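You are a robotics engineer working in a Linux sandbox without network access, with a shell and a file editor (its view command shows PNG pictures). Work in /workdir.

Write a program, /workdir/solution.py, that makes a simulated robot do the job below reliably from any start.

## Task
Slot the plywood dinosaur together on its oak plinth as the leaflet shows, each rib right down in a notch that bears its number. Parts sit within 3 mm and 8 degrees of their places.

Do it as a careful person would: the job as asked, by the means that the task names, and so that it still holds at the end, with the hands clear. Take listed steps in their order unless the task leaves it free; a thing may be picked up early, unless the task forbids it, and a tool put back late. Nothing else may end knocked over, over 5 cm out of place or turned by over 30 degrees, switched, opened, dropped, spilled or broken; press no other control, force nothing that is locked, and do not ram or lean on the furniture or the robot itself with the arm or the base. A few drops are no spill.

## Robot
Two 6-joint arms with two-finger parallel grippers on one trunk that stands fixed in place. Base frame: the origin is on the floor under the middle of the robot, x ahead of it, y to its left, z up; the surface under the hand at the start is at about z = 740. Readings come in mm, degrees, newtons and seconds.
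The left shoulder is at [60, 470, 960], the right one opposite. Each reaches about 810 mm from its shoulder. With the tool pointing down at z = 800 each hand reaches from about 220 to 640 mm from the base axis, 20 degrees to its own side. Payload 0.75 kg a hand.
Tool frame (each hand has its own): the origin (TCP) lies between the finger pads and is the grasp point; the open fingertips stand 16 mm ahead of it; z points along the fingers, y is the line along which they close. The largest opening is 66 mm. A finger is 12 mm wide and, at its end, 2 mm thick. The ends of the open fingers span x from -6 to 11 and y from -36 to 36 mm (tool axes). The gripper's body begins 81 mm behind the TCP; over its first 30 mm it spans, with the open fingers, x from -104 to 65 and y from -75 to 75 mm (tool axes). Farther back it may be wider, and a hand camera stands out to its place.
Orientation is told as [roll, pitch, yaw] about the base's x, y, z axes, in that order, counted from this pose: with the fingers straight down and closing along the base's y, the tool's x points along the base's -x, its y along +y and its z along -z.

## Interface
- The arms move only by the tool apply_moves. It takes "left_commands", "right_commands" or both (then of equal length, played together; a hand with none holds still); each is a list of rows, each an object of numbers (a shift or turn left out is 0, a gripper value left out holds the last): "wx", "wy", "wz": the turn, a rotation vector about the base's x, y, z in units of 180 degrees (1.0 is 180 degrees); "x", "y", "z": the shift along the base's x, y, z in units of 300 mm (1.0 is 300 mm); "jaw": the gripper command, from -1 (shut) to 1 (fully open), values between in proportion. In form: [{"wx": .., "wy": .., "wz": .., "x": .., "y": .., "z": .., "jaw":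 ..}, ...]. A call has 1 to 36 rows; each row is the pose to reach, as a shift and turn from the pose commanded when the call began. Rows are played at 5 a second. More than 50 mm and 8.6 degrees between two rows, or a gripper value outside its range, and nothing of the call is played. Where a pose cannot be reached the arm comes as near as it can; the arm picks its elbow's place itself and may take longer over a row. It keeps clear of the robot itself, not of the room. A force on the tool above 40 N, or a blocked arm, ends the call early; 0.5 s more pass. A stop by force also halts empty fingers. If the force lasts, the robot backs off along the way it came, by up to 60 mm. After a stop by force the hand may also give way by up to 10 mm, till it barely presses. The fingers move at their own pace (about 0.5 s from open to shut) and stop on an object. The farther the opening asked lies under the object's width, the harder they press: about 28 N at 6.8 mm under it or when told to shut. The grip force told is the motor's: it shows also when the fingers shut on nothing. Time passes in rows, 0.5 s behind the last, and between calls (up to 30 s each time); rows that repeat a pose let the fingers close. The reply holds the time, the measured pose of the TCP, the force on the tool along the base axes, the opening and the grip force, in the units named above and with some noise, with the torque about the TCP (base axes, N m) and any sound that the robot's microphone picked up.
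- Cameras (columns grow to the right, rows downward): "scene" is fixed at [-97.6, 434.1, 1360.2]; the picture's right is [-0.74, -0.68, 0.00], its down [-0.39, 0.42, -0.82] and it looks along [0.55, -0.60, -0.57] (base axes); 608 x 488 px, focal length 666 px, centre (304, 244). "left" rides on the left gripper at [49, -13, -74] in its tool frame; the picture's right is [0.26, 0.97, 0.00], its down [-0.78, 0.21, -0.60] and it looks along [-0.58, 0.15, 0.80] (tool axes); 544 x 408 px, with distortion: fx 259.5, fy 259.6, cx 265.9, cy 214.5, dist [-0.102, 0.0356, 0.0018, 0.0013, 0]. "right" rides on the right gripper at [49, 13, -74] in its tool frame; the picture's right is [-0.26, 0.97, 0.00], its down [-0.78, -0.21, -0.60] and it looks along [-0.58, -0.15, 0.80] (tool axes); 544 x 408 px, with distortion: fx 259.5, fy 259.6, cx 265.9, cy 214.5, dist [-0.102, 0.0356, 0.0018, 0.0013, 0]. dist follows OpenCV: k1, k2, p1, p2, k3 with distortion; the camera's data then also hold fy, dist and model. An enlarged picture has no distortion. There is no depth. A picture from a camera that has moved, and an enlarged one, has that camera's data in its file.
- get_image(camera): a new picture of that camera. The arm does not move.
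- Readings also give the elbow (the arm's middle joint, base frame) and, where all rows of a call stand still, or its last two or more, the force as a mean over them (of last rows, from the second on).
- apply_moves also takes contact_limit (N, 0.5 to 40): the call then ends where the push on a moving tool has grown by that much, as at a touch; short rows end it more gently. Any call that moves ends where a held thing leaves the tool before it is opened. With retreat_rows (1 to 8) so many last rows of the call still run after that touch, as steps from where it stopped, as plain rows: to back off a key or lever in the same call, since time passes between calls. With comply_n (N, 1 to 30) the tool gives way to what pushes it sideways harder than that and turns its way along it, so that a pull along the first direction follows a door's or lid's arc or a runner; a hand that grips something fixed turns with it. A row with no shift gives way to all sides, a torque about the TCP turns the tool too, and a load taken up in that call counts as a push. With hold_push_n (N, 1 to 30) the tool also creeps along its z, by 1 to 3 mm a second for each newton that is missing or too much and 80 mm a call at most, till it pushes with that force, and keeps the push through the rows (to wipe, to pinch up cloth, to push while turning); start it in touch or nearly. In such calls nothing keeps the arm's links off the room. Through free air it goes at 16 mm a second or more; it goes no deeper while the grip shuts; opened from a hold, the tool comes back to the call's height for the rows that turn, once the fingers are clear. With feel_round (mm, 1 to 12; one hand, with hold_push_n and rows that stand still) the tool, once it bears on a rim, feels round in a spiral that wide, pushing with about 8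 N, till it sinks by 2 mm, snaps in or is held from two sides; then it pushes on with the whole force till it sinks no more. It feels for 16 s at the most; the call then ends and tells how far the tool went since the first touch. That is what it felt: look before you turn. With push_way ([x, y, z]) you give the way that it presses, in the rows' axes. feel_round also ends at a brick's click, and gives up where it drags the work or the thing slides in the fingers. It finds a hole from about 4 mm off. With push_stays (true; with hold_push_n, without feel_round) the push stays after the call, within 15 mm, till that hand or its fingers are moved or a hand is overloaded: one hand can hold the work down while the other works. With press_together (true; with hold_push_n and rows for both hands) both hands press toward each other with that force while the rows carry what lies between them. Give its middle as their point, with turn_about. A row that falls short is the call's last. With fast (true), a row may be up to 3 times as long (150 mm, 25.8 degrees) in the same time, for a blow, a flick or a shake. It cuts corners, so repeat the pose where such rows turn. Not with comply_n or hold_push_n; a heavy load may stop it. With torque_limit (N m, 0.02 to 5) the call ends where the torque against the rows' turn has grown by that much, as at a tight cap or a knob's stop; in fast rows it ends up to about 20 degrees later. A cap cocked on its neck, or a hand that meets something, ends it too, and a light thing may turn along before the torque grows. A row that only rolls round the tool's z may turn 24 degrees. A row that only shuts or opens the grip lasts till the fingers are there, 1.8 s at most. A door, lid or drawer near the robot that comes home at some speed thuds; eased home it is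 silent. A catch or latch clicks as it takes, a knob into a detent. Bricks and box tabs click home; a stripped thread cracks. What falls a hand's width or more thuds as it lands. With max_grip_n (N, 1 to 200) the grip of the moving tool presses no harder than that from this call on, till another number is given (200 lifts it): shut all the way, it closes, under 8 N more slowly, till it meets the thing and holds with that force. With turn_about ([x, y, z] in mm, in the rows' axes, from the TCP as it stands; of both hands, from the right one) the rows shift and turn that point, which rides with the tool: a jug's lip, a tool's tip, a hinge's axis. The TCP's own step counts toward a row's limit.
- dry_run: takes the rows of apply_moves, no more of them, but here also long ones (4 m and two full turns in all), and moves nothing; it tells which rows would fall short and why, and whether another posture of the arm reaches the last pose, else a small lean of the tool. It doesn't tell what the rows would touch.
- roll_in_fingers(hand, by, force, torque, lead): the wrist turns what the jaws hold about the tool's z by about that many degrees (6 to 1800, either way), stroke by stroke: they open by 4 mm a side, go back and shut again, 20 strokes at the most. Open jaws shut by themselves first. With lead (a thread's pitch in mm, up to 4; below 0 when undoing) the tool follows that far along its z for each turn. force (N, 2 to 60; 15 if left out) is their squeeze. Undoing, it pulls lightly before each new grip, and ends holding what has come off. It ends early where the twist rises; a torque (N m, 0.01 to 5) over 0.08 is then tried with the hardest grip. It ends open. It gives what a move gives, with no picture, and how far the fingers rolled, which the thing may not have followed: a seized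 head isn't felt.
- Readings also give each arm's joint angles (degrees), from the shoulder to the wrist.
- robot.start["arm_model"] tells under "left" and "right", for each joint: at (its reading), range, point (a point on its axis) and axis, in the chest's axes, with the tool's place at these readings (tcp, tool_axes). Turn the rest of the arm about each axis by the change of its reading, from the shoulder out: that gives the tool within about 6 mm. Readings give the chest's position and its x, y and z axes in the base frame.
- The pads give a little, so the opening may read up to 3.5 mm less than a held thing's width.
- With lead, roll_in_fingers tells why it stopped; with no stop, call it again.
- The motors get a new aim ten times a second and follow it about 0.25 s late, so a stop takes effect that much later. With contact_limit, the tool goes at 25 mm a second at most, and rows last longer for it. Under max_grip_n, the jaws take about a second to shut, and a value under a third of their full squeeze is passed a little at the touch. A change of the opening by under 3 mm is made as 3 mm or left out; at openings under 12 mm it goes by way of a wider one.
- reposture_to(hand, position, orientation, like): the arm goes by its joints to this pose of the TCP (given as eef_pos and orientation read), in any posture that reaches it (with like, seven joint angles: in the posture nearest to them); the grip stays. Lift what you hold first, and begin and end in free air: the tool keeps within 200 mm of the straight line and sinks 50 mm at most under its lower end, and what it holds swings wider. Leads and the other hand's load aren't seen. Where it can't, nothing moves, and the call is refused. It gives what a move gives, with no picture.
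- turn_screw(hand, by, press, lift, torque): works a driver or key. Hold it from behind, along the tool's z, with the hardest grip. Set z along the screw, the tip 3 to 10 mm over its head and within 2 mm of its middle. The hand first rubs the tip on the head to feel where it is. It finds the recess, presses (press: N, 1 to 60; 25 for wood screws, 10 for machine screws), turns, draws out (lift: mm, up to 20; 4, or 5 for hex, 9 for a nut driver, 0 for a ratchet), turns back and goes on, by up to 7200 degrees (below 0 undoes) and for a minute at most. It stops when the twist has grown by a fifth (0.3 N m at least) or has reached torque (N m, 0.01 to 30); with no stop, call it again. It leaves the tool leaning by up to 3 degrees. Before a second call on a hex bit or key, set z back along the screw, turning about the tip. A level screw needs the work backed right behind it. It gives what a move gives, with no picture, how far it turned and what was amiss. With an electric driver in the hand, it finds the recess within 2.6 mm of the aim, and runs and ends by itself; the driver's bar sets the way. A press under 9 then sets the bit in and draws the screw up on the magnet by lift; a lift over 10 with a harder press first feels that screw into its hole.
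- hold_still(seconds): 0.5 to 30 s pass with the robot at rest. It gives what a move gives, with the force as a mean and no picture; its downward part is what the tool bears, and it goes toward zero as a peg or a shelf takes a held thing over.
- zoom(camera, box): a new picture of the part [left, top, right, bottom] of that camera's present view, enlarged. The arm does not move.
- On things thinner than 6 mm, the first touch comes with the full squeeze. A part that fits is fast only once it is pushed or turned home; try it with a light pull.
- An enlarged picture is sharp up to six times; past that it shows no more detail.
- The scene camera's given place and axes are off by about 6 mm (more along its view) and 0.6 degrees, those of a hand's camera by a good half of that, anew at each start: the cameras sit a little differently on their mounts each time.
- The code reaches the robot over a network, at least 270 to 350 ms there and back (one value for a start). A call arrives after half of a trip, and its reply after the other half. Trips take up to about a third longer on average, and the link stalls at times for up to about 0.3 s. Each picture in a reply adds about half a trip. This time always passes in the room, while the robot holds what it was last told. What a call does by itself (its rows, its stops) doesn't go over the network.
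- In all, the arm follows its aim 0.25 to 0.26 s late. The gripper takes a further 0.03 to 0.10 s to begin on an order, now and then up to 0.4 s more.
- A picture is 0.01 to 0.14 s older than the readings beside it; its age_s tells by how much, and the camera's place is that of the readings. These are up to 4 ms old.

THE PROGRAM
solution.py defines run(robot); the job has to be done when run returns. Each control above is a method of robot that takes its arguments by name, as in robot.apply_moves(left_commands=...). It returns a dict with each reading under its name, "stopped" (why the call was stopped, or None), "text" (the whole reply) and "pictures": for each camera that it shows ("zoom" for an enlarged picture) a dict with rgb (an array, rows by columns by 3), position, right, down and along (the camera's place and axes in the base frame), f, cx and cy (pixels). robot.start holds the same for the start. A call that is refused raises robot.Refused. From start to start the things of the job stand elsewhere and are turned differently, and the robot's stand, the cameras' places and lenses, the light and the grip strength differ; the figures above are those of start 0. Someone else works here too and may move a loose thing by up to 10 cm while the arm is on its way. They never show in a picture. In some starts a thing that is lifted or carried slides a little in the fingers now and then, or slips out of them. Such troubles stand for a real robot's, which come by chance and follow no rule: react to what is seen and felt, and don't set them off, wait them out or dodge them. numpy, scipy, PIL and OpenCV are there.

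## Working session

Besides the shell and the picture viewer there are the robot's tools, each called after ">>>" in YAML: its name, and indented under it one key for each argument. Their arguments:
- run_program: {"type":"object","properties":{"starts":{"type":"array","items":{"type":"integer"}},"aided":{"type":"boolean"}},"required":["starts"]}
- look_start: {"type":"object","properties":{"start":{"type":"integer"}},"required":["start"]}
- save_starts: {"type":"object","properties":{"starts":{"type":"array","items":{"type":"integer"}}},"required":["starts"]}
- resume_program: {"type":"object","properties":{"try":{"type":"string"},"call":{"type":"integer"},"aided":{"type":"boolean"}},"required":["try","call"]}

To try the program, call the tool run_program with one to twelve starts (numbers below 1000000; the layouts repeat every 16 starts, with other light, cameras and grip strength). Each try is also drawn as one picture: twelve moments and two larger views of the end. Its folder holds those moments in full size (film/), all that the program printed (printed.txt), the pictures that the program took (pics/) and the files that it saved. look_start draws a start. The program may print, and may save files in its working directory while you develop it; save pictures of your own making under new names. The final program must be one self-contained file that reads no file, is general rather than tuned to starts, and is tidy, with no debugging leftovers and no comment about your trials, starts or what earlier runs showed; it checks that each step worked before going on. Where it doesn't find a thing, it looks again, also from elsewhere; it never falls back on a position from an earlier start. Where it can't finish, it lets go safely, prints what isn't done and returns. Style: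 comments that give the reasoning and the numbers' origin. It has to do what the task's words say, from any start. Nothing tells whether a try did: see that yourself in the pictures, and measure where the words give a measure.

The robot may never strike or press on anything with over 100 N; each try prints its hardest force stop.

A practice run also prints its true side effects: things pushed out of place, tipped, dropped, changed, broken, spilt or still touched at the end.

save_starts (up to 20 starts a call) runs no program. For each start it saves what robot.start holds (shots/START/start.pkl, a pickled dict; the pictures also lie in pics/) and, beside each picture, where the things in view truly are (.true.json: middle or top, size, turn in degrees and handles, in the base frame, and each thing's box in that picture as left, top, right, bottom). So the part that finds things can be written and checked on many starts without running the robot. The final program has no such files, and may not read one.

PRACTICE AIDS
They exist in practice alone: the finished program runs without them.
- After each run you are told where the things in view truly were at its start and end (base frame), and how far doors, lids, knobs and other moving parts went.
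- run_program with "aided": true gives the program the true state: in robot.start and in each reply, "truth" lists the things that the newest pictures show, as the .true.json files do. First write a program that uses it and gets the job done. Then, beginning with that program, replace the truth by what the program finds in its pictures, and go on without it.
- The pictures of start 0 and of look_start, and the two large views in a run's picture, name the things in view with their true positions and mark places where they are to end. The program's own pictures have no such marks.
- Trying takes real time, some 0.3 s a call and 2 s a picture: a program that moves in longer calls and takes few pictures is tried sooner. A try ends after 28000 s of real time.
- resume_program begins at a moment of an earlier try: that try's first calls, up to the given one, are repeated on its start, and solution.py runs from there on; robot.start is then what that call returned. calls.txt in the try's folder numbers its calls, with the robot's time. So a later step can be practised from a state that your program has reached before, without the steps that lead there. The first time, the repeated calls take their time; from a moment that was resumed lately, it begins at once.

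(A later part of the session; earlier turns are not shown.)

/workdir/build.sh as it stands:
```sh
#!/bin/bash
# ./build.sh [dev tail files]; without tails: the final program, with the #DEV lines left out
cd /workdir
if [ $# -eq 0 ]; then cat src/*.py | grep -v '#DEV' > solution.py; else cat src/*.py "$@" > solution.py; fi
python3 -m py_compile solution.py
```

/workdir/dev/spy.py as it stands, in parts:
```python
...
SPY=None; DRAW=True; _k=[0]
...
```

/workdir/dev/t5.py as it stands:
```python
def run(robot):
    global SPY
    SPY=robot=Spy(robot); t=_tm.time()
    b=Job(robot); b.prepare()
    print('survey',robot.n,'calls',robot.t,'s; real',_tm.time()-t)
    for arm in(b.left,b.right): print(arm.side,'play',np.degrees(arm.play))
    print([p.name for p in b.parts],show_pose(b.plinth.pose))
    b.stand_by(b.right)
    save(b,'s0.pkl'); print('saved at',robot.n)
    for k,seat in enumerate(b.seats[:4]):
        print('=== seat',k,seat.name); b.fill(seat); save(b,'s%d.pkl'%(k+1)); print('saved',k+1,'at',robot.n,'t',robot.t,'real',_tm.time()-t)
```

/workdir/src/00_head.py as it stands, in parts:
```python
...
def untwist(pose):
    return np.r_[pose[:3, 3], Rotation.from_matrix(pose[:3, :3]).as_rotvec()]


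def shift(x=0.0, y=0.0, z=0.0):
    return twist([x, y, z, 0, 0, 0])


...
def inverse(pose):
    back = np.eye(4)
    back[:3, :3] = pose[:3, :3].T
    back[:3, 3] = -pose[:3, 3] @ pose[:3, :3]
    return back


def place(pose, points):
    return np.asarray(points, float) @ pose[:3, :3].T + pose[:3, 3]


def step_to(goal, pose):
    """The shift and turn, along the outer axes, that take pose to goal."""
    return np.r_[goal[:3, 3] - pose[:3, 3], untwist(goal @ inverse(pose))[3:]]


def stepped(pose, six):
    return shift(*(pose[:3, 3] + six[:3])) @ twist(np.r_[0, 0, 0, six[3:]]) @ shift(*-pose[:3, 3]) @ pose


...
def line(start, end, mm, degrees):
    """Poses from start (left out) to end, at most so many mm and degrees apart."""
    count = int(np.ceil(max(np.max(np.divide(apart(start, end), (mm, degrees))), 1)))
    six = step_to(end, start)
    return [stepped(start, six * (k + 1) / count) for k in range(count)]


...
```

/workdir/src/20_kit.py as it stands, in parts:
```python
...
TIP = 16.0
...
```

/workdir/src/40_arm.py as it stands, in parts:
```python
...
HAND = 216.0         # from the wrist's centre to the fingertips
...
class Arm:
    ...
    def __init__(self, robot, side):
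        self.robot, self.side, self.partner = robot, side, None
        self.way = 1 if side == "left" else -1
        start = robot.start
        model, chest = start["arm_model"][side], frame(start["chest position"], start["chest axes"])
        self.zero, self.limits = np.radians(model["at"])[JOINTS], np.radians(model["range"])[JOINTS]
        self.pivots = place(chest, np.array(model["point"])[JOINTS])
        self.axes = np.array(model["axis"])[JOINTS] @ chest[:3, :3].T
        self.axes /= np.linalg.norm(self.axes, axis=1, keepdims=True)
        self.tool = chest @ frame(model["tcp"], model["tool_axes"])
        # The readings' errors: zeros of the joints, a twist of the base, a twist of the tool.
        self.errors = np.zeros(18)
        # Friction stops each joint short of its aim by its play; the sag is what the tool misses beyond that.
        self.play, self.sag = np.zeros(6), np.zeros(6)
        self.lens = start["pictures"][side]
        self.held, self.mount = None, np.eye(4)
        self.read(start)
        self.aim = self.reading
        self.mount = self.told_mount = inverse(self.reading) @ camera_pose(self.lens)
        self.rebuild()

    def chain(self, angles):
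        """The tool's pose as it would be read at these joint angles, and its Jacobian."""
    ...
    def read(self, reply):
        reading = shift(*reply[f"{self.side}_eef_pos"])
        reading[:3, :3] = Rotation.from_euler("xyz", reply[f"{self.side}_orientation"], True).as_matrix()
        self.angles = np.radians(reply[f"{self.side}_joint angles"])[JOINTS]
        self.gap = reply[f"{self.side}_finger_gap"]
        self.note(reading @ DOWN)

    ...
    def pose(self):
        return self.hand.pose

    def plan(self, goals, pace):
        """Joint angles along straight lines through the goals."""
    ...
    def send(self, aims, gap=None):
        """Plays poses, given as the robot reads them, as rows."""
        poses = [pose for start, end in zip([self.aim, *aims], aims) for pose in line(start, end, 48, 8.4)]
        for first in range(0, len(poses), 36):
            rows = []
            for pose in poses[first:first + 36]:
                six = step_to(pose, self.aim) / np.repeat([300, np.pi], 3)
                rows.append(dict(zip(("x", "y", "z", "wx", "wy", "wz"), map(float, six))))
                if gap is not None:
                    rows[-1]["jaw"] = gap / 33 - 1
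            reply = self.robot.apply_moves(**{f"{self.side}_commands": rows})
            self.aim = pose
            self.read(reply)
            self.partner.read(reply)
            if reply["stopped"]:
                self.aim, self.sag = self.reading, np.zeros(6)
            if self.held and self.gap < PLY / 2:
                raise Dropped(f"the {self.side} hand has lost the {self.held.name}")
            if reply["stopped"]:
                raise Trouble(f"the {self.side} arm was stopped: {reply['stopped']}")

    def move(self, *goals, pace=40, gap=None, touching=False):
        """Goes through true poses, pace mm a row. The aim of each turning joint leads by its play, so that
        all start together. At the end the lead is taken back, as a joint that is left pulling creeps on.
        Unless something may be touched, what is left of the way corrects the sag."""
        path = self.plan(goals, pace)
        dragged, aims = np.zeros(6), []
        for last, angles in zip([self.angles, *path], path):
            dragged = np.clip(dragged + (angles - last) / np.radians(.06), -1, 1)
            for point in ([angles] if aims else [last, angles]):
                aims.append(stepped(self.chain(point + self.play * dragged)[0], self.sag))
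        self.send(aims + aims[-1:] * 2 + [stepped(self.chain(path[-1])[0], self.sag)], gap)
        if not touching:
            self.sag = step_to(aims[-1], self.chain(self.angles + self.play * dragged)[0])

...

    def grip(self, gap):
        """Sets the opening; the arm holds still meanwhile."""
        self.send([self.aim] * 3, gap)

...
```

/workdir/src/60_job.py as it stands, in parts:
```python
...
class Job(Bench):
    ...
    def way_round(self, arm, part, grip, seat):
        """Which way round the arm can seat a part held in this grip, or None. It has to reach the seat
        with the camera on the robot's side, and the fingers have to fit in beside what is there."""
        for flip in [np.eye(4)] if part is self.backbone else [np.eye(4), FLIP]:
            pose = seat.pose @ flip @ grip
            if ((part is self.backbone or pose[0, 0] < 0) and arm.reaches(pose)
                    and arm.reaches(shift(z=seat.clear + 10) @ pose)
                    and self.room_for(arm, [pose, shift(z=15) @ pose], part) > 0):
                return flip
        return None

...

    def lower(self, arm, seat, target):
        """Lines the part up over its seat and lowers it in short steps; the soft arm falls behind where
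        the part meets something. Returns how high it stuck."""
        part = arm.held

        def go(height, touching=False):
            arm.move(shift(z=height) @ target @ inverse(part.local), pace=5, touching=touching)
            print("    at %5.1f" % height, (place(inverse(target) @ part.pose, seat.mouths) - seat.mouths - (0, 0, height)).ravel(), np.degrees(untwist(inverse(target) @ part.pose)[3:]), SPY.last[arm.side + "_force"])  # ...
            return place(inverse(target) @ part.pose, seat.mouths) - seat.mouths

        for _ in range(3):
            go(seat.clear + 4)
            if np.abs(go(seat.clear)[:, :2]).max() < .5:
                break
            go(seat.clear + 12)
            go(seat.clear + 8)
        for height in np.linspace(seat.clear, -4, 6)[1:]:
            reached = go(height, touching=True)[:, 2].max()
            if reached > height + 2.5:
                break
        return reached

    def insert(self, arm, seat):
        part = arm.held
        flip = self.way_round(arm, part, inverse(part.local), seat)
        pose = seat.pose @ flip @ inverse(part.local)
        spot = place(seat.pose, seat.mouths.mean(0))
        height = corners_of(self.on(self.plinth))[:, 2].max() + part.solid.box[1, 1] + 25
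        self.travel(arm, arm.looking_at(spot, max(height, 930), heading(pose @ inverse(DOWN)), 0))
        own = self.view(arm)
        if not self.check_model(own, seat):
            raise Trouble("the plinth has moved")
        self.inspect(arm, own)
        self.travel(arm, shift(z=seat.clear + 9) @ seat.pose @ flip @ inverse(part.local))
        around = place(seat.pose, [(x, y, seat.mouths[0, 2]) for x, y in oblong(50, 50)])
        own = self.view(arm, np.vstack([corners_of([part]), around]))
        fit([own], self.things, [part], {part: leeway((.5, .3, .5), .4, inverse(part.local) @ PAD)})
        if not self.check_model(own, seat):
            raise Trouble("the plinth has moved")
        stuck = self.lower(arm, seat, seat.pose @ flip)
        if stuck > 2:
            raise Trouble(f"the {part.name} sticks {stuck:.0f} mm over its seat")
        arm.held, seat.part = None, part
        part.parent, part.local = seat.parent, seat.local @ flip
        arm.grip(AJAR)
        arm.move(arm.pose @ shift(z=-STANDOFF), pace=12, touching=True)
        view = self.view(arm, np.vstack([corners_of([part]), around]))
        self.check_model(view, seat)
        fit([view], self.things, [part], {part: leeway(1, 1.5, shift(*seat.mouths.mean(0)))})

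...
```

```bash
cd /workdir; python3 - <<'EOF'
s=open('src/40_arm.py').read()
a=s.index("    def move(self"); b=s.index("    def grip(self")
s=s[:a]+'''    def led(self, angles):
        """The aim that leaves the joints at these angles, but for the sag. The shoulder's
        friction grows with its load, and so with how far out the wrist is."""
        load = np.ones(6)
        load[1] = np.linalg.norm((place(self.chain(angles)[0], (0, 0, TIP - HAND)) - self.pivots[0])[:2]) / 500
        return angles + self.play * load * self.dragged

    def move(self, *goals, pace=40, gap=None, touching=False):
        """Goes through true poses, pace mm a row, and eases off at the end so as not to overshoot. The aim
        of each joint leads by its play, so that joints which turn back start with the others.
        Unless something may be touched, what is left of the way corrects the sag."""
        path = [self.angles, *self.plan(goals, pace)]
        path[-1:] = [path[-2] + share * (path[-1] - path[-2]) for share in (.6, .9, 1)]
        aims = []
        for last, angles in zip(path, path[1:]):
            self.dragged = np.clip(self.dragged + (angles - last) / np.radians(.06), -1, 1)
            for point in ([angles] if aims else [last, angles]):
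                aims.append(stepped(self.chain(self.led(point))[0], self.sag))
        self.send(aims, gap)
        if not touching:
            self.sag = step_to(self.aim, self.chain(self.led(self.angles))[0])

    def step(self, goal):
        """Shifts the aim by the short way to a true pose. While the arm goes on in the same
        direction, friction stays as it is and the tool lands within 0.3 mm."""
        angles = self.plan([goal], np.inf)[-1]
        self.send([stepped(self.aim, step_to(self.chain(angles)[0], self.reading))])

    def find_play(self):
        """Turns all joints forth and back in free air, and sees how far they lag."""
        start, lags = self.angles, []
        for way in (-1, 1, -1):
            angles = start + way * np.radians([1, 2.5, -2.5, 1.5, 1.5, 1.5])
            self.send(line(self.aim, self.chain(angles)[0], 5, 2))
            lags.append(angles - self.angles)
        self.play, self.dragged = np.ones(6), np.ones(6)
        self.play = np.abs(lags[2] - lags[1]) / 2 / (self.led(start) - start)
        self.dragged = np.sign(angles - start)
        self.sag = step_to(self.aim, self.chain(self.led(self.angles))[0])

'''+s[b:]
s=s.replace('''        # Friction stops each joint short of its aim by its play; the sag is what the tool misses beyond that.
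        self.play, self.sag = np.zeros(6), np.zeros(6)
''','''        # Friction stops each joint short of its aim by its play, on the side toward which it was last
        # dragged. The sag is what the tool misses beyond that.
        self.play, self.dragged, self.sag = np.zeros((3, 6))
''')
s=s.replace("self.aim, self.sag = self.reading, np.zeros(6)\n","self.aim, self.dragged, self.sag = self.reading, np.zeros(6), np.zeros(6)\n")
open('src/40_arm.py','w').write(s)

s=open('src/60_job.py').read()
a=s.index("    def lower(self"); b=s.index("    def insert(self")
s=s[:a]+'''    def lower(self, arm, seat, target):
        """Lines the part up over its seat and lowers it in short steps; the soft arm falls behind where
        the part meets something. Returns how high it stuck."""
        part = arm.held

        def mouths():
            print("    at", (place(inverse(target) @ part.pose, seat.mouths) - seat.mouths).ravel(), np.degrees(untwist(inverse(target) @ part.pose)[3:]), SPY.last[arm.side + "_force"])  #DEV
            return place(inverse(target) @ part.pose, seat.mouths) - seat.mouths

        arm.move(shift(z=seat.clear + 12) @ target @ inverse(part.local), pace=6)
        for height in seat.clear + np.arange(9, -1, -3):
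            arm.step(shift(*target[:3, :3] @ ((0, 0, height) - mouths().mean(0))) @ arm.pose)
        reached = mouths()[:, 2].max()
        for height in np.linspace(reached, -4, 6)[1:]:
            arm.step(shift(z=-(seat.clear + 4) / 5) @ arm.pose)
            reached = mouths()[:, 2].max()
            if reached > height + 2.5:
                break
        return reached

'''+s[b:]
s=s.replace("shift(z=seat.clear + 9) @ seat.pose","shift(z=seat.clear + 22) @ seat.pose").replace("shift(z=seat.clear + 10) @ pose","shift(z=seat.clear + 12) @ pose")
open('src/60_job.py','w').write(s)
EOF
./build.sh dev/spy.py dev/t5.py
```

```text
(no output)
```

>>> run_program:
  starts: [0]
  aided: true

```text
start 0: the program crashed; ended at 189 s after 69 calls; force stops 0; side effects: wd legs0 is still touched; picture: runs/015_start0/film.png
truly, at the start (base frame, mm): oak plinth middle [410.0, -139.0, 751.0], turned 90.0 degrees; leg frame middle [535.0, 155.0, 796.0], turned 0.0 degrees; leg frame middle [535.0, -495.0, 796.0], turned 0.0 degrees; dinosaur backbone middle [515.0, -179.0, 785.0], turned -90.0 degrees; size one rib middle [325.0, 155.0, 778.0], turned 0.0 degrees; size two rib middle [295.0, -495.0, 783.0], turned 0.0 degrees; size three rib middle [415.0, 155.0, 787.0], turned 0.0 degrees; size four rib middle [385.0, -495.0, 792.0], turned 0.0 degrees; size five rib middle [385.0, 155.0, 796.0], turned 0.0 degrees; size six rib middle [505.0, -495.0, 801.0], turned 0.0 degrees; size seven rib middle [475.0, 155.0, 805.0], turned 0.0 degrees; size seven rib middle [445.0, -495.0, 805.0], turned 0.0 degrees; size six rib middle [505.0, 155.0, 801.0], turned 0.0 degrees; size five rib middle [475.0, -495.0, 796.0], turned 0.0 degrees; size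 four rib middle [445.0, 155.0, 792.0], turned 0.0 degrees; size three rib middle [415.0, -495.0, 787.0], turned 0.0 degrees
truly, at the end (base frame, mm): oak plinth middle [410.0, -139.0, 751.0], turned 90.0 degrees; leg frame middle [409.0, -74.0, 810.0], turned 90.0 degrees; leg frame middle [535.0, -495.0, 796.0], turned 0.0 degrees; dinosaur backbone middle [515.0, -179.0, 785.0], turned -90.0 degrees; size one rib middle [325.0, 155.0, 778.0], turned 0.0 degrees; size two rib middle [295.0, -495.0, 783.0], turned 0.0 degrees; size three rib middle [415.0, 155.0, 787.0], turned 0.0 degrees; size four rib middle [385.0, -495.0, 792.0], turned 0.0 degrees; size five rib middle [385.0, 155.0, 796.0], turned 0.0 degrees; size six rib middle [505.0, -495.0, 801.0], turned 0.0 degrees; size seven rib middle [475.0, 155.0, 805.0], turned 0.0 degrees; size seven rib middle [445.0, -495.0, 805.0], turned 0.0 degrees; size six rib middle [505.0, 155.0, 801.0], turned 0.0 degrees; size five rib middle [475.0, -495.0, 796.0], turned 0.0 degrees; size four rib middle [445.0, 155.0, 792.0], turned 0.0 degrees; size three rib middle [415.0, -495.0, 787.0], turned 0.0 degrees
0.68/558 0.2s
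  fit62@48 S | plinth d=[-0.6  1.4 -0.2] [-0.2  0.  -0.3] sup 0.84/434 0.1s
  fit63@48 S | plinth d=[-60.4   2.4  -0.1] [-0.1  0.1 -0.2] sup 0.83/433 0.2s
  fit64@48 S | plinth d=[13.4  3.7  0.9] [-1.4 -0.3 -0.4] sup 0.44/436 0.1s
survey 48 calls 141.3 s; real 120.56651282310486
left play [0.22 1.21 0.45 0.05 0.17 0.34]
right play [0.13 1.49 0.82 0.16 0.5  0.19]
['spike', 'rib 1', 'rib 2', 'rib 5', 'rib 3', 'rib 4', 'rib 7', 'rib 6', 'leg frame', 'rib 2', 'spike', 'rib 1', 'rib 4', 'rib 3', 'rib 7', 'rib 5', 'rib 6', 'leg frame'] [ 413.4 -135.4  762.5] [  0.    0.  -89.3]
saved at 49
=== seat 0 leg frame
  fit65@51 S | leg frame d=[-0.4  0.  -0.1] [0.1 0.  0.1] sup 0.93/102 0.1s
   take miss [ 0.44  0.18 -0.49] [ 0.28  0.13 -0.06]
  fit66@57 | plinth d=[-0.4  0.5 -0.5] [-0.   0.  -0.1] sup 0.83/283 0.1s
  fit67@59 S | leg frame d=[-1.3  0.3 -0.2] [ 0.1  0.1 -0. ] sup 0.86/147 0.1s
  fit68@59 | leg frame d=[0.2 0.2 0.3] [ 0.1  0.  -0.1] |  d=[-0.3 -0.1 -0.1] [ 0. -0. -0.] sup 0.86/195 0.82/66 0.2s
  fit69@62 | leg frame d=[ 0.  -0.3  0. ] [-0.1 -0.   0.2] sup 0.82/71 0.1s
  fit70@62 | plinth d=[-0.2  0.3  0.2] [ 0.  0. -0.] sup 1.00/27 0.0s
    at [-0.36 -4.95 22.44 -0.36 -4.7  22.36] [-0.8   0.07  0.25] [-1.6, 8.9, 2.0]
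    at [-1.76 -0.32 23.1  -1.76 -0.17 22.94] [-0.94  0.16  0.15] [-2.3, 8.7, 2.3]
    at [-1.36 -0.65 21.2  -1.36 -0.4  21.04] [-0.88  0.16  0.25] [0.3, 5.7, 2.1]
    at [-1.05 -1.8  15.33 -1.05 -1.5  15.25] [-1.21  0.08  0.3 ] [-0.8, 10.3, 2.6]
    at [ 0.23  0.02 14.51  0.23  0.35 14.34] [-0.96  0.17  0.34] [-1.3, 10.7, 3.1]
    at [ 0.75  0.11 11.61  0.75  0.33 11.53] [-1.13  0.07  0.21] [-1.3, 10.1, 3.2]
    at [ 0.77  0.78 10.54  0.77  1.11 10.26] [-0.98  0.27  0.33] [-0.3, 10.0, 3.9]
Traceback (most recent call last):
  File "solution.py", line 1345, in run
    print('=== seat',k,seat.name); b.fill(seat); save(b,'s%d.pkl'%(k+1)); print('saved',k+1,'at',robot.n,'t',robot.t,'real',_tm.time()-t)
                                   ~~~~~~^^^^^^
  File "solution.py", line 1267, in fill
    self.insert(arm, seat)
    ~~~~~~~~~~~^^^^^^^^^^^
  File "solution.py", line 1247, in insert
    raise Trouble(f"the {part.name} sticks {stuck:.0f} mm over its seat")
<run_path>.Trouble: the leg frame sticks 11 mm over its seat
```

```bash
cd /workdir; ls; ls runs; wc -l src/*.py dev/*.py; cat build.sh; cat src/00_head.py src/10_solids.py
```

```text
__pycache__
build.sh
dev
dump.py
mont.py
pics
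runs
shots
solution.py
src
start0
002_start1
003_start0
004_start0
005_start8
006_start0
006_start1
006_start2
006_start8
007_start14
007_start9
008_start9
009_start0
010_start0
011_start0
012_start0
013_start0
014_start0
015_start0
    94 src/00_head.py
   117 src/10_solids.py
    81 src/20_kit.py
   235 src/30_vision.py
   240 src/40_arm.py
   221 src/50_bench.py
   281 src/60_job.py
    48 dev/an1.py
    21 dev/an2.py
    20 dev/an3.py
    11 dev/an4.py
    41 dev/base0.py
    84 dev/base1.py
    24 dev/off.py
    25 dev/shapes0.py
    65 dev/spy.py
    13 dev/t1.py
    11 dev/t2.py
    48 dev/t3.py
    25 dev/t4.py
    11 dev/t5.py
    15 dev/t6.py
   233 dev/vis1.py
  1964 total
#!/bin/bash
# ./build.sh [dev tail files]; without tails: the final program, with the #DEV lines left out
cd /workdir
if [ $# -eq 0 ]; then cat src/*.py | grep -v '#DEV' > solution.py; else cat src/*.py "$@" > solution.py; fi
python3 -m py_compile solution.py
"""Slots the plywood dinosaur together on its oak plinth, in the leaflet's order.

Lengths are in mm and poses are 4 x 4 matrices.
"""
import itertools

import cv2
import numpy as np
from scipy.optimize import least_squares, linear_sum_assignment
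from scipy.spatial import ConvexHull
from scipy.spatial.transform import Rotation


class Trouble(Exception):
    """A step did not work; the text says what was seen or felt."""


# ---------------------------------------------------------------- poses

def twist(six):
    """The pose made of a shift and a rotation vector."""
    pose = np.eye(4)
    pose[:3, :3] = cv2.Rodrigues(np.array(six[3:], float))[0]
    pose[:3, 3] = six[:3]
    return pose


def untwist(pose):
    return np.r_[pose[:3, 3], Rotation.from_matrix(pose[:3, :3]).as_rotvec()]


def shift(x=0.0, y=0.0, z=0.0):
    return twist([x, y, z, 0, 0, 0])


def turn(x=0.0, y=0.0, z=0.0):
    """A turn about the origin, as a rotation vector in degrees."""
    return twist(np.radians([0, 0, 0, x, y, z]))


def frame(origin, axes):
    """The pose with the given origin and (rounded) x, y and z axes."""
    u, _, v = np.linalg.svd(np.array(axes, float).T)
    pose = shift(*origin)
    pose[:3, :3] = u @ v
    return pose


def inverse(pose):
    back = np.eye(4)
    back[:3, :3] = pose[:3, :3].T
    back[:3, 3] = -pose[:3, 3] @ pose[:3, :3]
    return back


def place(pose, points):
    return np.asarray(points, float) @ pose[:3, :3].T + pose[:3, 3]


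def step_to(goal, pose):
    """The shift and turn, along the outer axes, that take pose to goal."""
    return np.r_[goal[:3, 3] - pose[:3, 3], untwist(goal @ inverse(pose))[3:]]


def stepped(pose, six):
    return shift(*(pose[:3, 3] + six[:3])) @ twist(np.r_[0, 0, 0, six[3:]]) @ shift(*-pose[:3, 3]) @ pose


def apart(one, other):
    """How far two poses differ: mm and degrees."""
    six = step_to(one, other)
    return np.linalg.norm(six[:3]), np.degrees(np.linalg.norm(six[3:]))


def line(start, end, mm, degrees):
    """Poses from start (left out) to end, at most so many mm and degrees apart."""
    count = int(np.ceil(max(np.max(np.divide(apart(start, end), (mm, degrees))), 1)))
    six = step_to(end, start)
    return [stepped(start, six * (k + 1) / count) for k in range(count)]


def heading(pose):
    """The direction of a pose's x axis over the table, in degrees."""
    return np.degrees(np.arctan2(pose[1, 0], pose[0, 0]))


def leeway(mm, degrees, pivot=np.eye(4)):
    """How a body may be off: standard deviations along and about the axes of a pivot in it,
    as a matrix that turns unit errors into twists of the body."""
    axes = pivot[:3, :3]
    carry = np.block([[axes, np.cross(pivot[:3, 3], axes.T).T], [np.zeros((3, 3)), axes]])
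    return carry * np.r_[np.broadcast_to(mm, 3), np.radians(np.broadcast_to(degrees, 3))]


# ---------------------------------------------------------------- solids and bodies

BACKDROP, FACE, CUT, STAINED, HOLE, OAK, OAK_SIDE, RIM, BLACK = range(9)
# How the materials look beside the grey table, measured in hand camera pictures as logarithms:
# brightness, red over green, green over blue. Differences of these ignore light and colour cast.
LOOKS = np.array([[0, 0, 0], [-.2, .17, .36], [.15, .16, .34], [-.7, .18, .15], [-1.2, .18, .2],
                  [-.2, .28, .34], [-.8, .27, .32], [-.3, .16, .32], [-1.2, 0, 0]])


def dotted(segments, pitch):
    """Points along straight edges, and the edges' directions there."""
    points, tangents = [], []
    for start, end in segments:
        length = np.linalg.norm(end - start)
        count = max(1, round(length / pitch))
        points += [start + (end - start) * (k + .5) / count for k in range(count)]
        tangents += [(end - start) / length] * count
    return np.array(points), np.array(tangents)


class Board:
    """A board cut to an outline. It stands in the x-z plane, or lies flat with its top at z = 0."""

    def __init__(self, outline, thickness, flat=False, holes=(), face=FACE, side=CUT, pitch=2.0):
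        self.axes = np.eye(3) if flat else np.array([[1., 0, 0], [0, 0, -1], [0, 1, 0]])
        low, high = (-thickness, 0) if flat else (-thickness / 2, thickness / 2)
        self.outline, self.face, self.side = np.array(outline, float), face, side
        self.sides = np.roll(self.outline, -1, 0) - self.outline
        self.holes = np.array(holes, float).reshape(-1, 2, 2)
        self.box = np.array([[*self.outline.min(0), low], [*self.outline.max(0), high]])
        rings = [np.c_[self.outline, np.full(len(self.outline), level)] for level in (low, high)]
        rings += [np.array([(a, b, high), (c, b, high), (c, d, high), (a, d, high)])
                  for (a, b), (c, d) in self.holes]
        rings = [ring @ self.axes.T for ring in rings]
        self.corners = np.vstack(rings[:2])
        segments = [pair for ring in rings for pair in zip(ring, np.roll(ring, -1, 0))]
        self.points, self.tangents = dotted(segments + list(zip(*rings[:2])), pitch)
        self.skin = np.vstack([self.corners, self.points])

    def cast(self, origin, rays):
        """Where rays from the origin first hit: depth (in ray lengths), facet and material."""
        depth, facet, material = np.full(len(rays), np.inf), *np.zeros((2, len(rays)), int)
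        origin, rays = origin @ self.axes, rays @ self.axes + 1e-12
        slabs = (self.box[:, None] - origin) / rays
        enter, leave = np.maximum(slabs.min(0), 0), slabs.max(0)
        near = np.flatnonzero(enter.max(1) < leave.min(1))
        rays, enter, leave = rays[near], enter[near, 2:], leave[near, 2:]
        away = self.outline - origin[:2]
        slant = rays[:, :1] * self.sides[:, 1] - rays[:, 1:2] * self.sides[:, 0] + 1e-12
        reach = (away[:, 0] * self.sides[:, 1] - away[:, 1] * self.sides[:, 0]) / slant
        share = (away[:, 0] * rays[:, 1:2] - away[:, 1] * rays[:, :1]) / slant
        crossed = (share >= 0) & (share < 1)
        # An odd number of crossings before the ray enters the board's plane: it lands on the face.
        on_face = (crossed & (reach < enter)).sum(1) % 2 == 1
        reach = np.where(crossed & (reach >= enter) & (reach < leave), reach, np.inf)
        spot = (origin[:2] + enter * rays[:, :2])[:, None]
        in_hole = ((spot > self.holes[:, 0]) & (spot < self.holes[:, 1])).all(2).any(1)
        depth[near] = np.where(on_face, enter[:, 0], reach.min(1))
        facet[near] = np.where(on_face, -1, reach.argmin(1))
        material[near] = np.where(on_face, np.where(in_hole, HOLE, self.face), self.side)
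        return depth, facet, material


class Lump:
    """A convex piece of a black gripper. Only the edges listed are known well enough to be fitted."""

    def __init__(self, corners, edges=()):
        self.corners = np.array(corners, float)
        self.planes = np.unique(ConvexHull(self.corners).equations.round(6), axis=0)
        self.points, self.tangents = (dotted(self.corners[list(edges)], 1.0) if edges
                                      else np.zeros((2, 0, 3)))
        self.skin = np.vstack([self.corners, dotted(itertools.combinations(self.corners, 2), 15)[0]])

    def outside(self, points):
        """About how far points lie outside (below zero: inside)."""
        return (points @ self.planes[:, :3].T + self.planes[:, 3]).max(-1)

    def cast(self, origin, rays):
        slant = rays @ self.planes[:, :3].T + 1e-12
        reach = -(self.planes[:, :3] @ origin + self.planes[:, 3]) / slant
        enter = np.where(slant < 0, reach, -np.inf).max(1)
        leave = np.where(slant > 0, reach, np.inf).min(1)
        depth = np.where((enter < leave) & (enter > 0), enter, np.inf)
        return depth, np.zeros(len(rays), int), np.full(len(rays), BLACK)


class Body:
    """A solid (or a bare frame) with its pose in its parent; without a parent, in the room."""

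    def __init__(self, solid=None, local=np.eye(4), parent=None, name=""):
        self.solid, self.local, self.parent, self.name = solid, local, parent, name

    @property
    def pose(self):
        return self.local if self.parent is None else self.parent.pose @ self.local

    def rides_on(self, other):
        return self is other or (self.parent is not None and self.parent.rides_on(other))

    def hang_on(self, parent):
        """Changes the parent without moving."""
        self.local = self.pose if parent is None else inverse(parent.pose) @ self.pose
        self.parent = parent


def corners_of(bodies):
    return np.vstack([place(body.pose, body.solid.corners) for body in bodies])


def clearance(lumps, others):
    """About how far the pieces of a gripper stay from other bodies (below zero: they collide)."""
    if not others:
        return np.inf
    points = np.vstack([place(body.pose, body.solid.skin) for body in others])
    return min(body.solid.outside(place(inverse(body.pose), points)).min() for body in lumps)
```

```bash
cd /workdir; cat src/20_kit.py src/30_vision.py
```

```text
# ---------------------------------------------------------------- the kit, as measured in close-ups

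PLY = 6.0            # thickness of every part
SLOT = 3.3           # half the width of every slot and notch
LEG_PITCH = 66.0     # mortises, and the notches under the backbone, from the middle
SUNK = 12.0          # depth of the racks' slots and of the mortises
RACK_SLOTS = np.arange(-120, 121, 30)
# The backbone's notches from head to tail, for ribs 1 to 7, ribs 7 to 1 and the two spikes.
NOTCHES = np.r_[np.arange(-143, 144, 22), 169, 195]
RISE = [29, 34, 41, 49.4, 57.4, 63.75, 67.1]
FLOORS = np.r_[RISE, RISE[::-1], 23.8, 21.4]
TOOTH = 11.0         # height of the teeth over the notches' floors


def mirrored(half):
    return [*half, *[(-x, z) for x, z in half[::-1] if x > 0]]


def oblong(x, y):
    return [(-x, -y), (x, -y), (x, y), (-x, y)]


def rib_outline(size):
    width, slot, crest = 16 + 5 * size, 18 + 6 * size, 23 + 3 * size
    neck, plate = slot + 14, 9.5 + size / 2
    return mirrored([(0, neck + crest), (plate, neck + .66 * crest), (plate, neck + .36 * crest), (7, neck),
                     (.55 * width, neck - 4), (.9 * width, 19 + 5 * size), (width, 9 + 3 * size),
                     (.62 * width + 7.1, 0), (.62 * width - 1.4, 0), (.65 * width - 1.5, 2 + 3 * size),
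                     (.43 * width, 5 + 5 * size), (5.4, slot - 13), (SLOT, slot - 10), (SLOT, slot)])


def backbone_outline():
    def notch(at, floor, fore, aft, way):
        return [(at - 6, fore), (at - SLOT, fore - 3 * way), (at - SLOT, floor),
                (at + SLOT, floor), (at + SLOT, aft - 3 * way), (at + 6, aft)]

    def back(at):
        return np.interp(at, np.r_[-166, NOTCHES, 212], np.r_[34.5, FLOORS + TOOTH, 30])

    points = [(-217.5, 21), (-200.8, 34.5), (-182.8, 39), (-166.3, 34.5)]
    for at, floor in zip(NOTCHES, FLOORS):
        points += notch(at, floor, back(at - 6), back(at + 6), 1)
    points += [(212, 30), (236, 37.5), (216, 15.3), (192, 7), (169, 8.7), (143, 11.3), (121, 14), (99, 17)]
    belly = [(77, 20.5), *notch(LEG_PITCH, 34, 23.3, 21.7, -1)[::-1], (55, 24.5), (33, 28.2), (11, 30)]
    points += mirrored(belly) + [(-99, 17), (-121, 14), (-143, 11.3), (-166.8, 8.3)]
    return points + [(-178.8, 2.5), (-208.8, .5), (-211.5, 7), (-195.5, 11.3), (-215.5, 12.3)]


SHAPES = {f"rib {size}": Board(rib_outline(size), PLY) for size in range(1, 8)}
SHAPES["leg frame"] = Board(mirrored([(SLOT, 88), (SLOT, 97), (5.8, 100), (20, 100), (34, 86), (40, 58), (38, 12),
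                                      (37, 0), (21, 0), (20, 12), (22, 48), (14, 66), (0, 70)]), PLY)
SHAPES["spike"] = Board(mirrored([(8, 38), (27.7, 62), (15, 22), (15, 0), (5.4, 0), (5.4, 9), (SLOT, 12), (SLOT, 22)]),
                        PLY)
BACKBONE = Board(backbone_outline(), PLY)
PLINTH = Board(mirrored([(148, -60), (160, -48), (160, 48), (148, 60)]), 22, True,
               [((x - 3.5, y - 9.5), (x + 3.5, y + 9.5)) for x, y in oblong(LEG_PITCH, 29)], OAK, OAK_SIDE, 3)
RACK = Board(oblong(140, 55), 18, True, [((x - 3.4, -46), (x + 3.4, 46)) for x in RACK_SLOTS], STAINED, RIM, 3)
STAND = Board(oblong(85, 25), 6, True, (), STAINED, RIM, 3)
UPRIGHT = Board([(-24, 0), (24, 0), (16, 45), (-16, 45)], PLY, face=STAINED)

# The gripper in its tool frame. A finger is given for y > 0, with its pad at y = 0.
TIP = 16.0
PAD = shift(3.6, 0, TIP)   # midway between the fingers' ends


def sections(*levels):
    """The corners of oblong cross sections, each given as z, its range of x and its range of y."""
    return [(x, y, z) for z, across, thick in levels for y in thick for x in across]


FINGER = [Lump(sections((TIP, (-1.36, 8.65), (0, 1.56)), (-14, (-11.8, 14.6), (2.85, 15.1))),
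               [(0, 1), (2, 3), (0, 2), (1, 3), (0, 4), (1, 5), (2, 6), (3, 7)]),
          Lump(sections((-14, (-11.8, 14.6), (2.85, 15.1)), (-33, (-20, 18.5), (4.5, 23.5)))),
          Lump(sections((-33, (-20, 18.5), (4.5, 23.5)), (-50, (-29, 27), (6.5, 26)), (-75, (-22, 18), (7, 26))))]
GRIPPER = [Lump(sections((near, across, (-half, half)), (far, across, (-half, half))))
           for near, far, across, half in ((-75, -102, (-26, 18), 75),      # rail
                                           (-75, -96, (18, 65), 25),        # camera
                                           (-95, -142, (-120, -26), 25),    # housing opposite the camera
                                           (-102, -230, (-42, 25), 38))]    # wrist


# ---------------------------------------------------------------- seeing

def channels(rgb):
    """Brightness, red over green and green over blue, as logarithms (the 6 calms dark pixels)."""
    return np.log(rgb + 6) @ np.float32([[1 / 3, 1, 0], [1 / 3, -1, 1], [1 / 3, 0, -1]])


def sample(image, pixels):
    return cv2.remap(image, pixels.astype(np.float32), None, cv2.INTER_LINEAR, borderMode=cv2.BORDER_REPLICATE)


class View:
    """An undistorted picture, the camera that took it and the grippers as they stood then."""

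    def __init__(self, picture, camera, grippers):
        self.rgb = np.float32(picture["rgb"])
        self.focus, self.centre = picture["f"], np.array([picture["cx"], picture["cy"]]) - .5
        self.camera, self.grippers = camera, grippers

    def pixels(self, points):
        return points[..., :2] / np.maximum(points[..., 2:], 1) * self.focus + self.centre

    def rays(self, pixels):
        return np.c_[(pixels - self.centre) / self.focus, np.ones(len(pixels))]

    def within(self, pixels):
        return ((pixels > 3) & (pixels < np.array(self.rgb.shape[1::-1]) - 4)).all(-1)

    def cast(self, bodies, rays):
        """Depth, body, facet and material of what each ray meets first."""
        found = [np.full(len(rays), np.inf), *np.zeros((3, len(rays)), int)]
        for number, body in enumerate([*bodies, *self.grippers]):
            eye = inverse(body.pose) @ self.camera.pose
            depth, facet, material = body.solid.cast(eye[:3, 3], rays @ eye[:3, :3].T)
            nearer = depth < found[0]
            found = [np.where(nearer, new, old) for new, old in zip((depth, number + 1, facet, material), found)]
        return found


class Edges:
    """Points on the edges of some bodies that a view should show, with the materials on both sides."""

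    def __init__(self, view, scene, bodies, room=2.0):
        poses = [inverse(view.camera.pose) @ body.pose for body in bodies]
        self.view, self.bodies = view, bodies
        self.owner = np.concatenate([np.full(len(body.solid.points), k) for k, body in enumerate(bodies)])
        self.points = np.vstack([place(pose, body.solid.points) for pose, body in zip(poses, bodies)])
        self.along = np.vstack([body.solid.tangents @ pose[:3, :3].T for pose, body in zip(poses, bodies)])
        self.pixels = view.pixels(self.points)
        self.keep((self.points[:, 2] > 20) & view.within(self.pixels))
        self.keep(view.cast(scene, self.points)[0] > 1 - .15 / self.points[:, 2])
        self.along = view.pixels(self.points + .1 * self.along) - self.pixels
        length = np.linalg.norm(self.along, axis=1) + 1e-9
        self.along /= length[:, None]
        self.across = self.along[:, ::-1] * (1, -1)
        beside = np.vstack([self.pixels + self.across * offset for offset in (-room, -.05, .05, room)])
        _, body, facet, material = (found.reshape(4, -1) for found in view.cast(scene, view.rays(beside)))
        self.sides = material[1:3].T
        # An edge between two pieces of plywood shows only by its shading, so it is a weak witness.
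        self.clear = (material[1] != material[2]) & ~np.isin(self.sides, (FACE, CUT)).all(1)
        self.keep((material[0] == material[1]) & (material[2] == material[3])
                  & (self.clear | (body[1] != body[2]) | (facet[1] != facet[2]))
                  & (self.sides != BLACK).any(1) & (length * self.points[:, 2] / view.focus > .025))

    def keep(self, chosen):
        for name, value in vars(self).items():
            if isinstance(value, np.ndarray):
                setattr(self, name, value[chosen])

    def slopes(self, free):
        """Pixels by which each edge moves across itself per unit error of the free bodies."""
        x, y, z = self.points.T
        pull = np.c_[self.across, -(self.across[:, 0] * x + self.across[:, 1] * y) / z]
        pull *= (self.view.focus / z)[:, None]
        blocks = []
        for body, spread in free.items():
            pose = inverse(self.view.camera.pose) @ body.pose
            local = pull @ pose[:3, :3]
            carried = np.array([owner.rides_on(body) for owner in self.bodies], int)[self.owner]
            sign = carried - self.view.camera.rides_on(body)
            blocks.append(np.c_[local, np.cross(place(inverse(pose), self.points), local)] @ spread * sign[:, None])
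        return np.hstack(blocks)

    def profile(self, reach, pitch):
        """How much each place across each edge looks like that edge (0 to 1), and its steepness there."""
        pad = round(2.5 / pitch)
        offsets = np.arange(-reach / pitch - pad, reach / pitch + pad + 1) * pitch
        spots = self.pixels[:, None] + self.across[:, None] * offsets[:, None]
        rgb = sum(sample(self.view.rgb, spots + self.along[:, None] * side) for side in (-1.2, 0, 1.2)) / 3

        def at(*steps):
            return sum(rgb[:, pad + k:len(offsets) - pad + k] for k in steps) / len(steps)

        jump = channels(at(pad, pad - 1)) - channels(at(-pad, 1 - pad))
        wanted = (LOOKS[self.sides[:, 1]] - LOOKS[self.sides[:, 0]])[:, None]
        # Brightness changes with shading, most of all behind things; blur takes up to half the colour.
        light = np.where((self.sides == BACKDROP).any(1), .5, .35)[:, None]
        tint = np.select([(self.sides == BLACK).any(1), (self.sides == HOLE).any(1)], [.15, .09], .04)[:, None]
        miss, colour = jump[..., 1:] - .85 * wanted[..., 1:], .25 * wanted[..., 1:]
        misfit = (miss ** 2).sum(2) - (miss * colour).sum(2) ** 2 / (tint ** 2 + (colour ** 2).sum(2))
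        misfit = misfit / tint ** 2 + ((jump[..., 0] - wanted[..., 0]) / light) ** 2
        # A clear edge must also show a good part of its contrast, the right way round.
        keen = wanted / np.dstack([light, tint, tint]) ** 2
        contrast = (jump * keen).sum(2) / ((wanted * keen).sum(2) + 1e-9)
        contrast = np.where(self.clear[:, None], np.clip(2.5 * contrast - .25, 0, 1), 1)
        one = round(1 / pitch)
        slope = (at(one) - at(-one)) / (rgb.mean(1, keepdims=True) + 6)
        steep = np.sqrt(slope.mean(2) ** 2 + 6 * slope.var(2))
        likeness = np.exp(-misfit / 4) * contrast * steep ** 2 / (steep ** 2 + .1 ** 2)
        return likeness * self.view.within(spots[:, pad:len(offsets) - pad]), steep

    def matches(self, reach):
        """The three likeliest places of each edge within reach: offsets in pixels, and scores."""
        likeness, steep = self.profile(reach + .5, .5)
        before, here, after = steep[:, :-2], steep[:, 1:-1], steep[:, 2:]
        score = np.where((here > before) & (here >= after), likeness[:, 1:-1], 0)
        bend = np.minimum(before - 2 * here + after, -1e-6)
        offset = np.arange(-reach, reach + .1, .5) + np.clip(.25 * (before - after) / bend, -.5, .5)
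        best = np.argsort(-score, 1)[:, :3]
        return np.take_along_axis(offset, best, 1), np.take_along_axis(score, best, 1)


def visible_edges(views, scene, bodies, room=2.0):
    return [edges for edges in (Edges(view, scene, bodies, room) for view in views) if len(edges.owner)]


def support(views, scene, bodies):
    """Of the clear edge points that the views should show: the share found within a pixel, and their number."""
    found = []
    for edges in visible_edges(views, scene, bodies):
        found += list((edges.matches(1)[1][:, 0] > .15)[edges.clear])
    return sum(found) / max(len(found), 1), len(found)


def nudge(free, errors):
    for (body, spread), part in zip(free.items(), errors.reshape(len(free), -1)):
        body.local = body.local @ twist(spread @ part)


def rough_errors(views, scene, bodies, free):
    """Searches the whole leeway for the errors that put most clear edges on likely places."""
    reach, slopes, tables = 70, [], []
    for edges in visible_edges(views, scene, bodies, room=3.0):
        edges.keep(np.flatnonzero(edges.clear)[::1 + edges.clear.sum() // 300])
        if len(edges.owner):
            slopes.append(edges.slopes(free))
            tables.append(np.float32(edges.profile(reach, 1)[0]))
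    if not slopes:
        return np.zeros(6 * len(free))
    slopes, table = np.vstack(slopes), np.vstack(tables)
    chance = np.random.default_rng(0)
    trials = chance.normal(size=(6000, slopes.shape[1]))
    # The best trials breed, in ever narrower steps and with ever less allowance in pixels.
    for allowance, scatter in ((4, .3), (3, .2), (2, .12), (1, .07), (1, .04), (1, 0)):
        eased = cv2.GaussianBlur(cv2.dilate(table, np.ones((1, 2 * allowance + 1))), (0, 1), allowance)
        columns = np.clip(np.rint(trials @ slopes.T).astype(int) + reach, 0, 2 * reach)
        merit = eased[np.arange(len(table)), columns].mean(1) - .003 * (trials ** 2).sum(1)
        trials = np.repeat(trials[np.argsort(-merit)[:30]], 70, 0)
        trials[1:] += chance.normal(size=trials[1:].shape) * scatter
    return trials[0]


def fit(views, scene, bodies, free, search=False):
    """Moves the free bodies (a dict of their leeways) till the edges of bodies lie on those in the views.
    Returns the information gained, in the leeways' units."""
    total = np.zeros(6 * len(free))
    gained = np.zeros((len(total), len(total)))
    if search:
        total = rough_errors(views, scene, bodies, free)
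        nudge(free, total)
    for reach in (8, 4, 3):
        seen = visible_edges(views, scene, bodies)
        if not seen:
            break
        slopes = np.vstack([edges.slopes(free) for edges in seen])
        offsets, scores = (np.vstack(part) for part in zip(*(edges.matches(reach) for edges in seen)))
        scores *= np.where(np.concatenate([edges.clear for edges in seen]), 1, .3 * (reach < 8))[:, None]
        errors = np.zeros(len(total))
        # Each point leans to the match nearest to the present guess; far matches fade out step by step.
        for width in np.geomspace(.6 * reach, max(.5, reach / 6), 8):
            lean = scores * np.exp(-.5 * ((offsets - (slopes @ errors)[:, None]) / width) ** 2)
            trust = lean.sum(1) + 1e-9
            weight = .3 * scores[:, 0] * trust / (trust + .1)
            gained = slopes.T @ (slopes * weight[:, None])
            wish = slopes.T @ (weight * (lean * offsets).sum(1) / trust)
            errors = np.linalg.solve(gained + np.eye(len(total)), wish - total)
        nudge(free, errors)
        total = total + errors
    return gained


def wood_map(view, materials):
    """Per pixel, how much it looks like one of the materials."""
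    looks = channels(cv2.GaussianBlur(view.rgb, (0, 0), 1.2))
    # Wood is yellower than all else, so the least yellow third of the lit pixels shows the cast of grey.
    lit = looks[looks[..., 0] > np.percentile(looks[..., 0], 40)]
    looks -= np.median(lit[lit[:, 2] <= np.percentile(lit[:, 2], 33)], 0)
    misfit = (((looks[..., None, :] - LOOKS) / (.4, .05, .08)) ** 2).sum(-1)
    odds = np.exp(-misfit / 2) + 1e-4 * (np.arange(len(LOOKS)) == BACKDROP)
    odds[..., [HOLE, OAK_SIDE, RIM]] = 0
    return np.float32(odds[..., list(materials)].sum(-1) / odds.sum(-1))


def likely_places(view, bodies, materials, turns, count=3):
    """Poses on the table where a patch of the materials has the plan of the bodies, best first.
    The first body carries the others and keeps its height."""
    cell, start = 3.0, bodies[0].pose
    height = start[2, 3]
    x, y = np.meshgrid(np.arange(100, 800, cell), np.arange(-850, 450, cell))
    points = place(inverse(view.camera.pose), np.dstack([x, y, np.full_like(x, height)]))
    pixels = view.pixels(points)
    shown = view.within(pixels) & (points[..., 2] > 50)
    shown[shown] = view.cast([], points[shown])[0] > 1
    wood = sample(wood_map(view, materials), pixels)
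    found = []
    for angle in turns:
        plan = np.zeros((181, 181), np.uint8)
        for body in bodies:
            corners = place(turn(z=angle) @ shift(*-start[:3, 3]) @ body.pose, body.solid.corners)
            for ring in np.split(np.int32(np.rint(corners[:, :2] / cell)) + 90, 2):
                cv2.fillPoly(plan, [ring], 1)
        around = np.float32(cv2.dilate(plan, np.ones((13, 13))) - cv2.dilate(plan, np.ones((3, 3))))
        merit = (cv2.filter2D((wood - .2) * shown, -1, np.float32(plan / plan.sum()), borderType=0)
                 - cv2.filter2D(wood * shown, -1, around / around.sum(), borderType=0))
        for _ in range(count):
            top = np.unravel_index(merit.argmax(), merit.shape)
            found.append((merit[top], shift(x[top], y[top], height) @ turn(z=angle) @ shift(*-start[:3, 3]) @ start))
            merit[np.hypot(x - x[top], y - y[top]) < 60] = -1
    best = []
    for merit, pose in sorted(found, key=lambda entry: -entry[0]):
        if merit > .15 and len(best) < count and all(np.any(np.greater(apart(pose, other), 30)) for other in best):
            best.append(pose)
    return best
```

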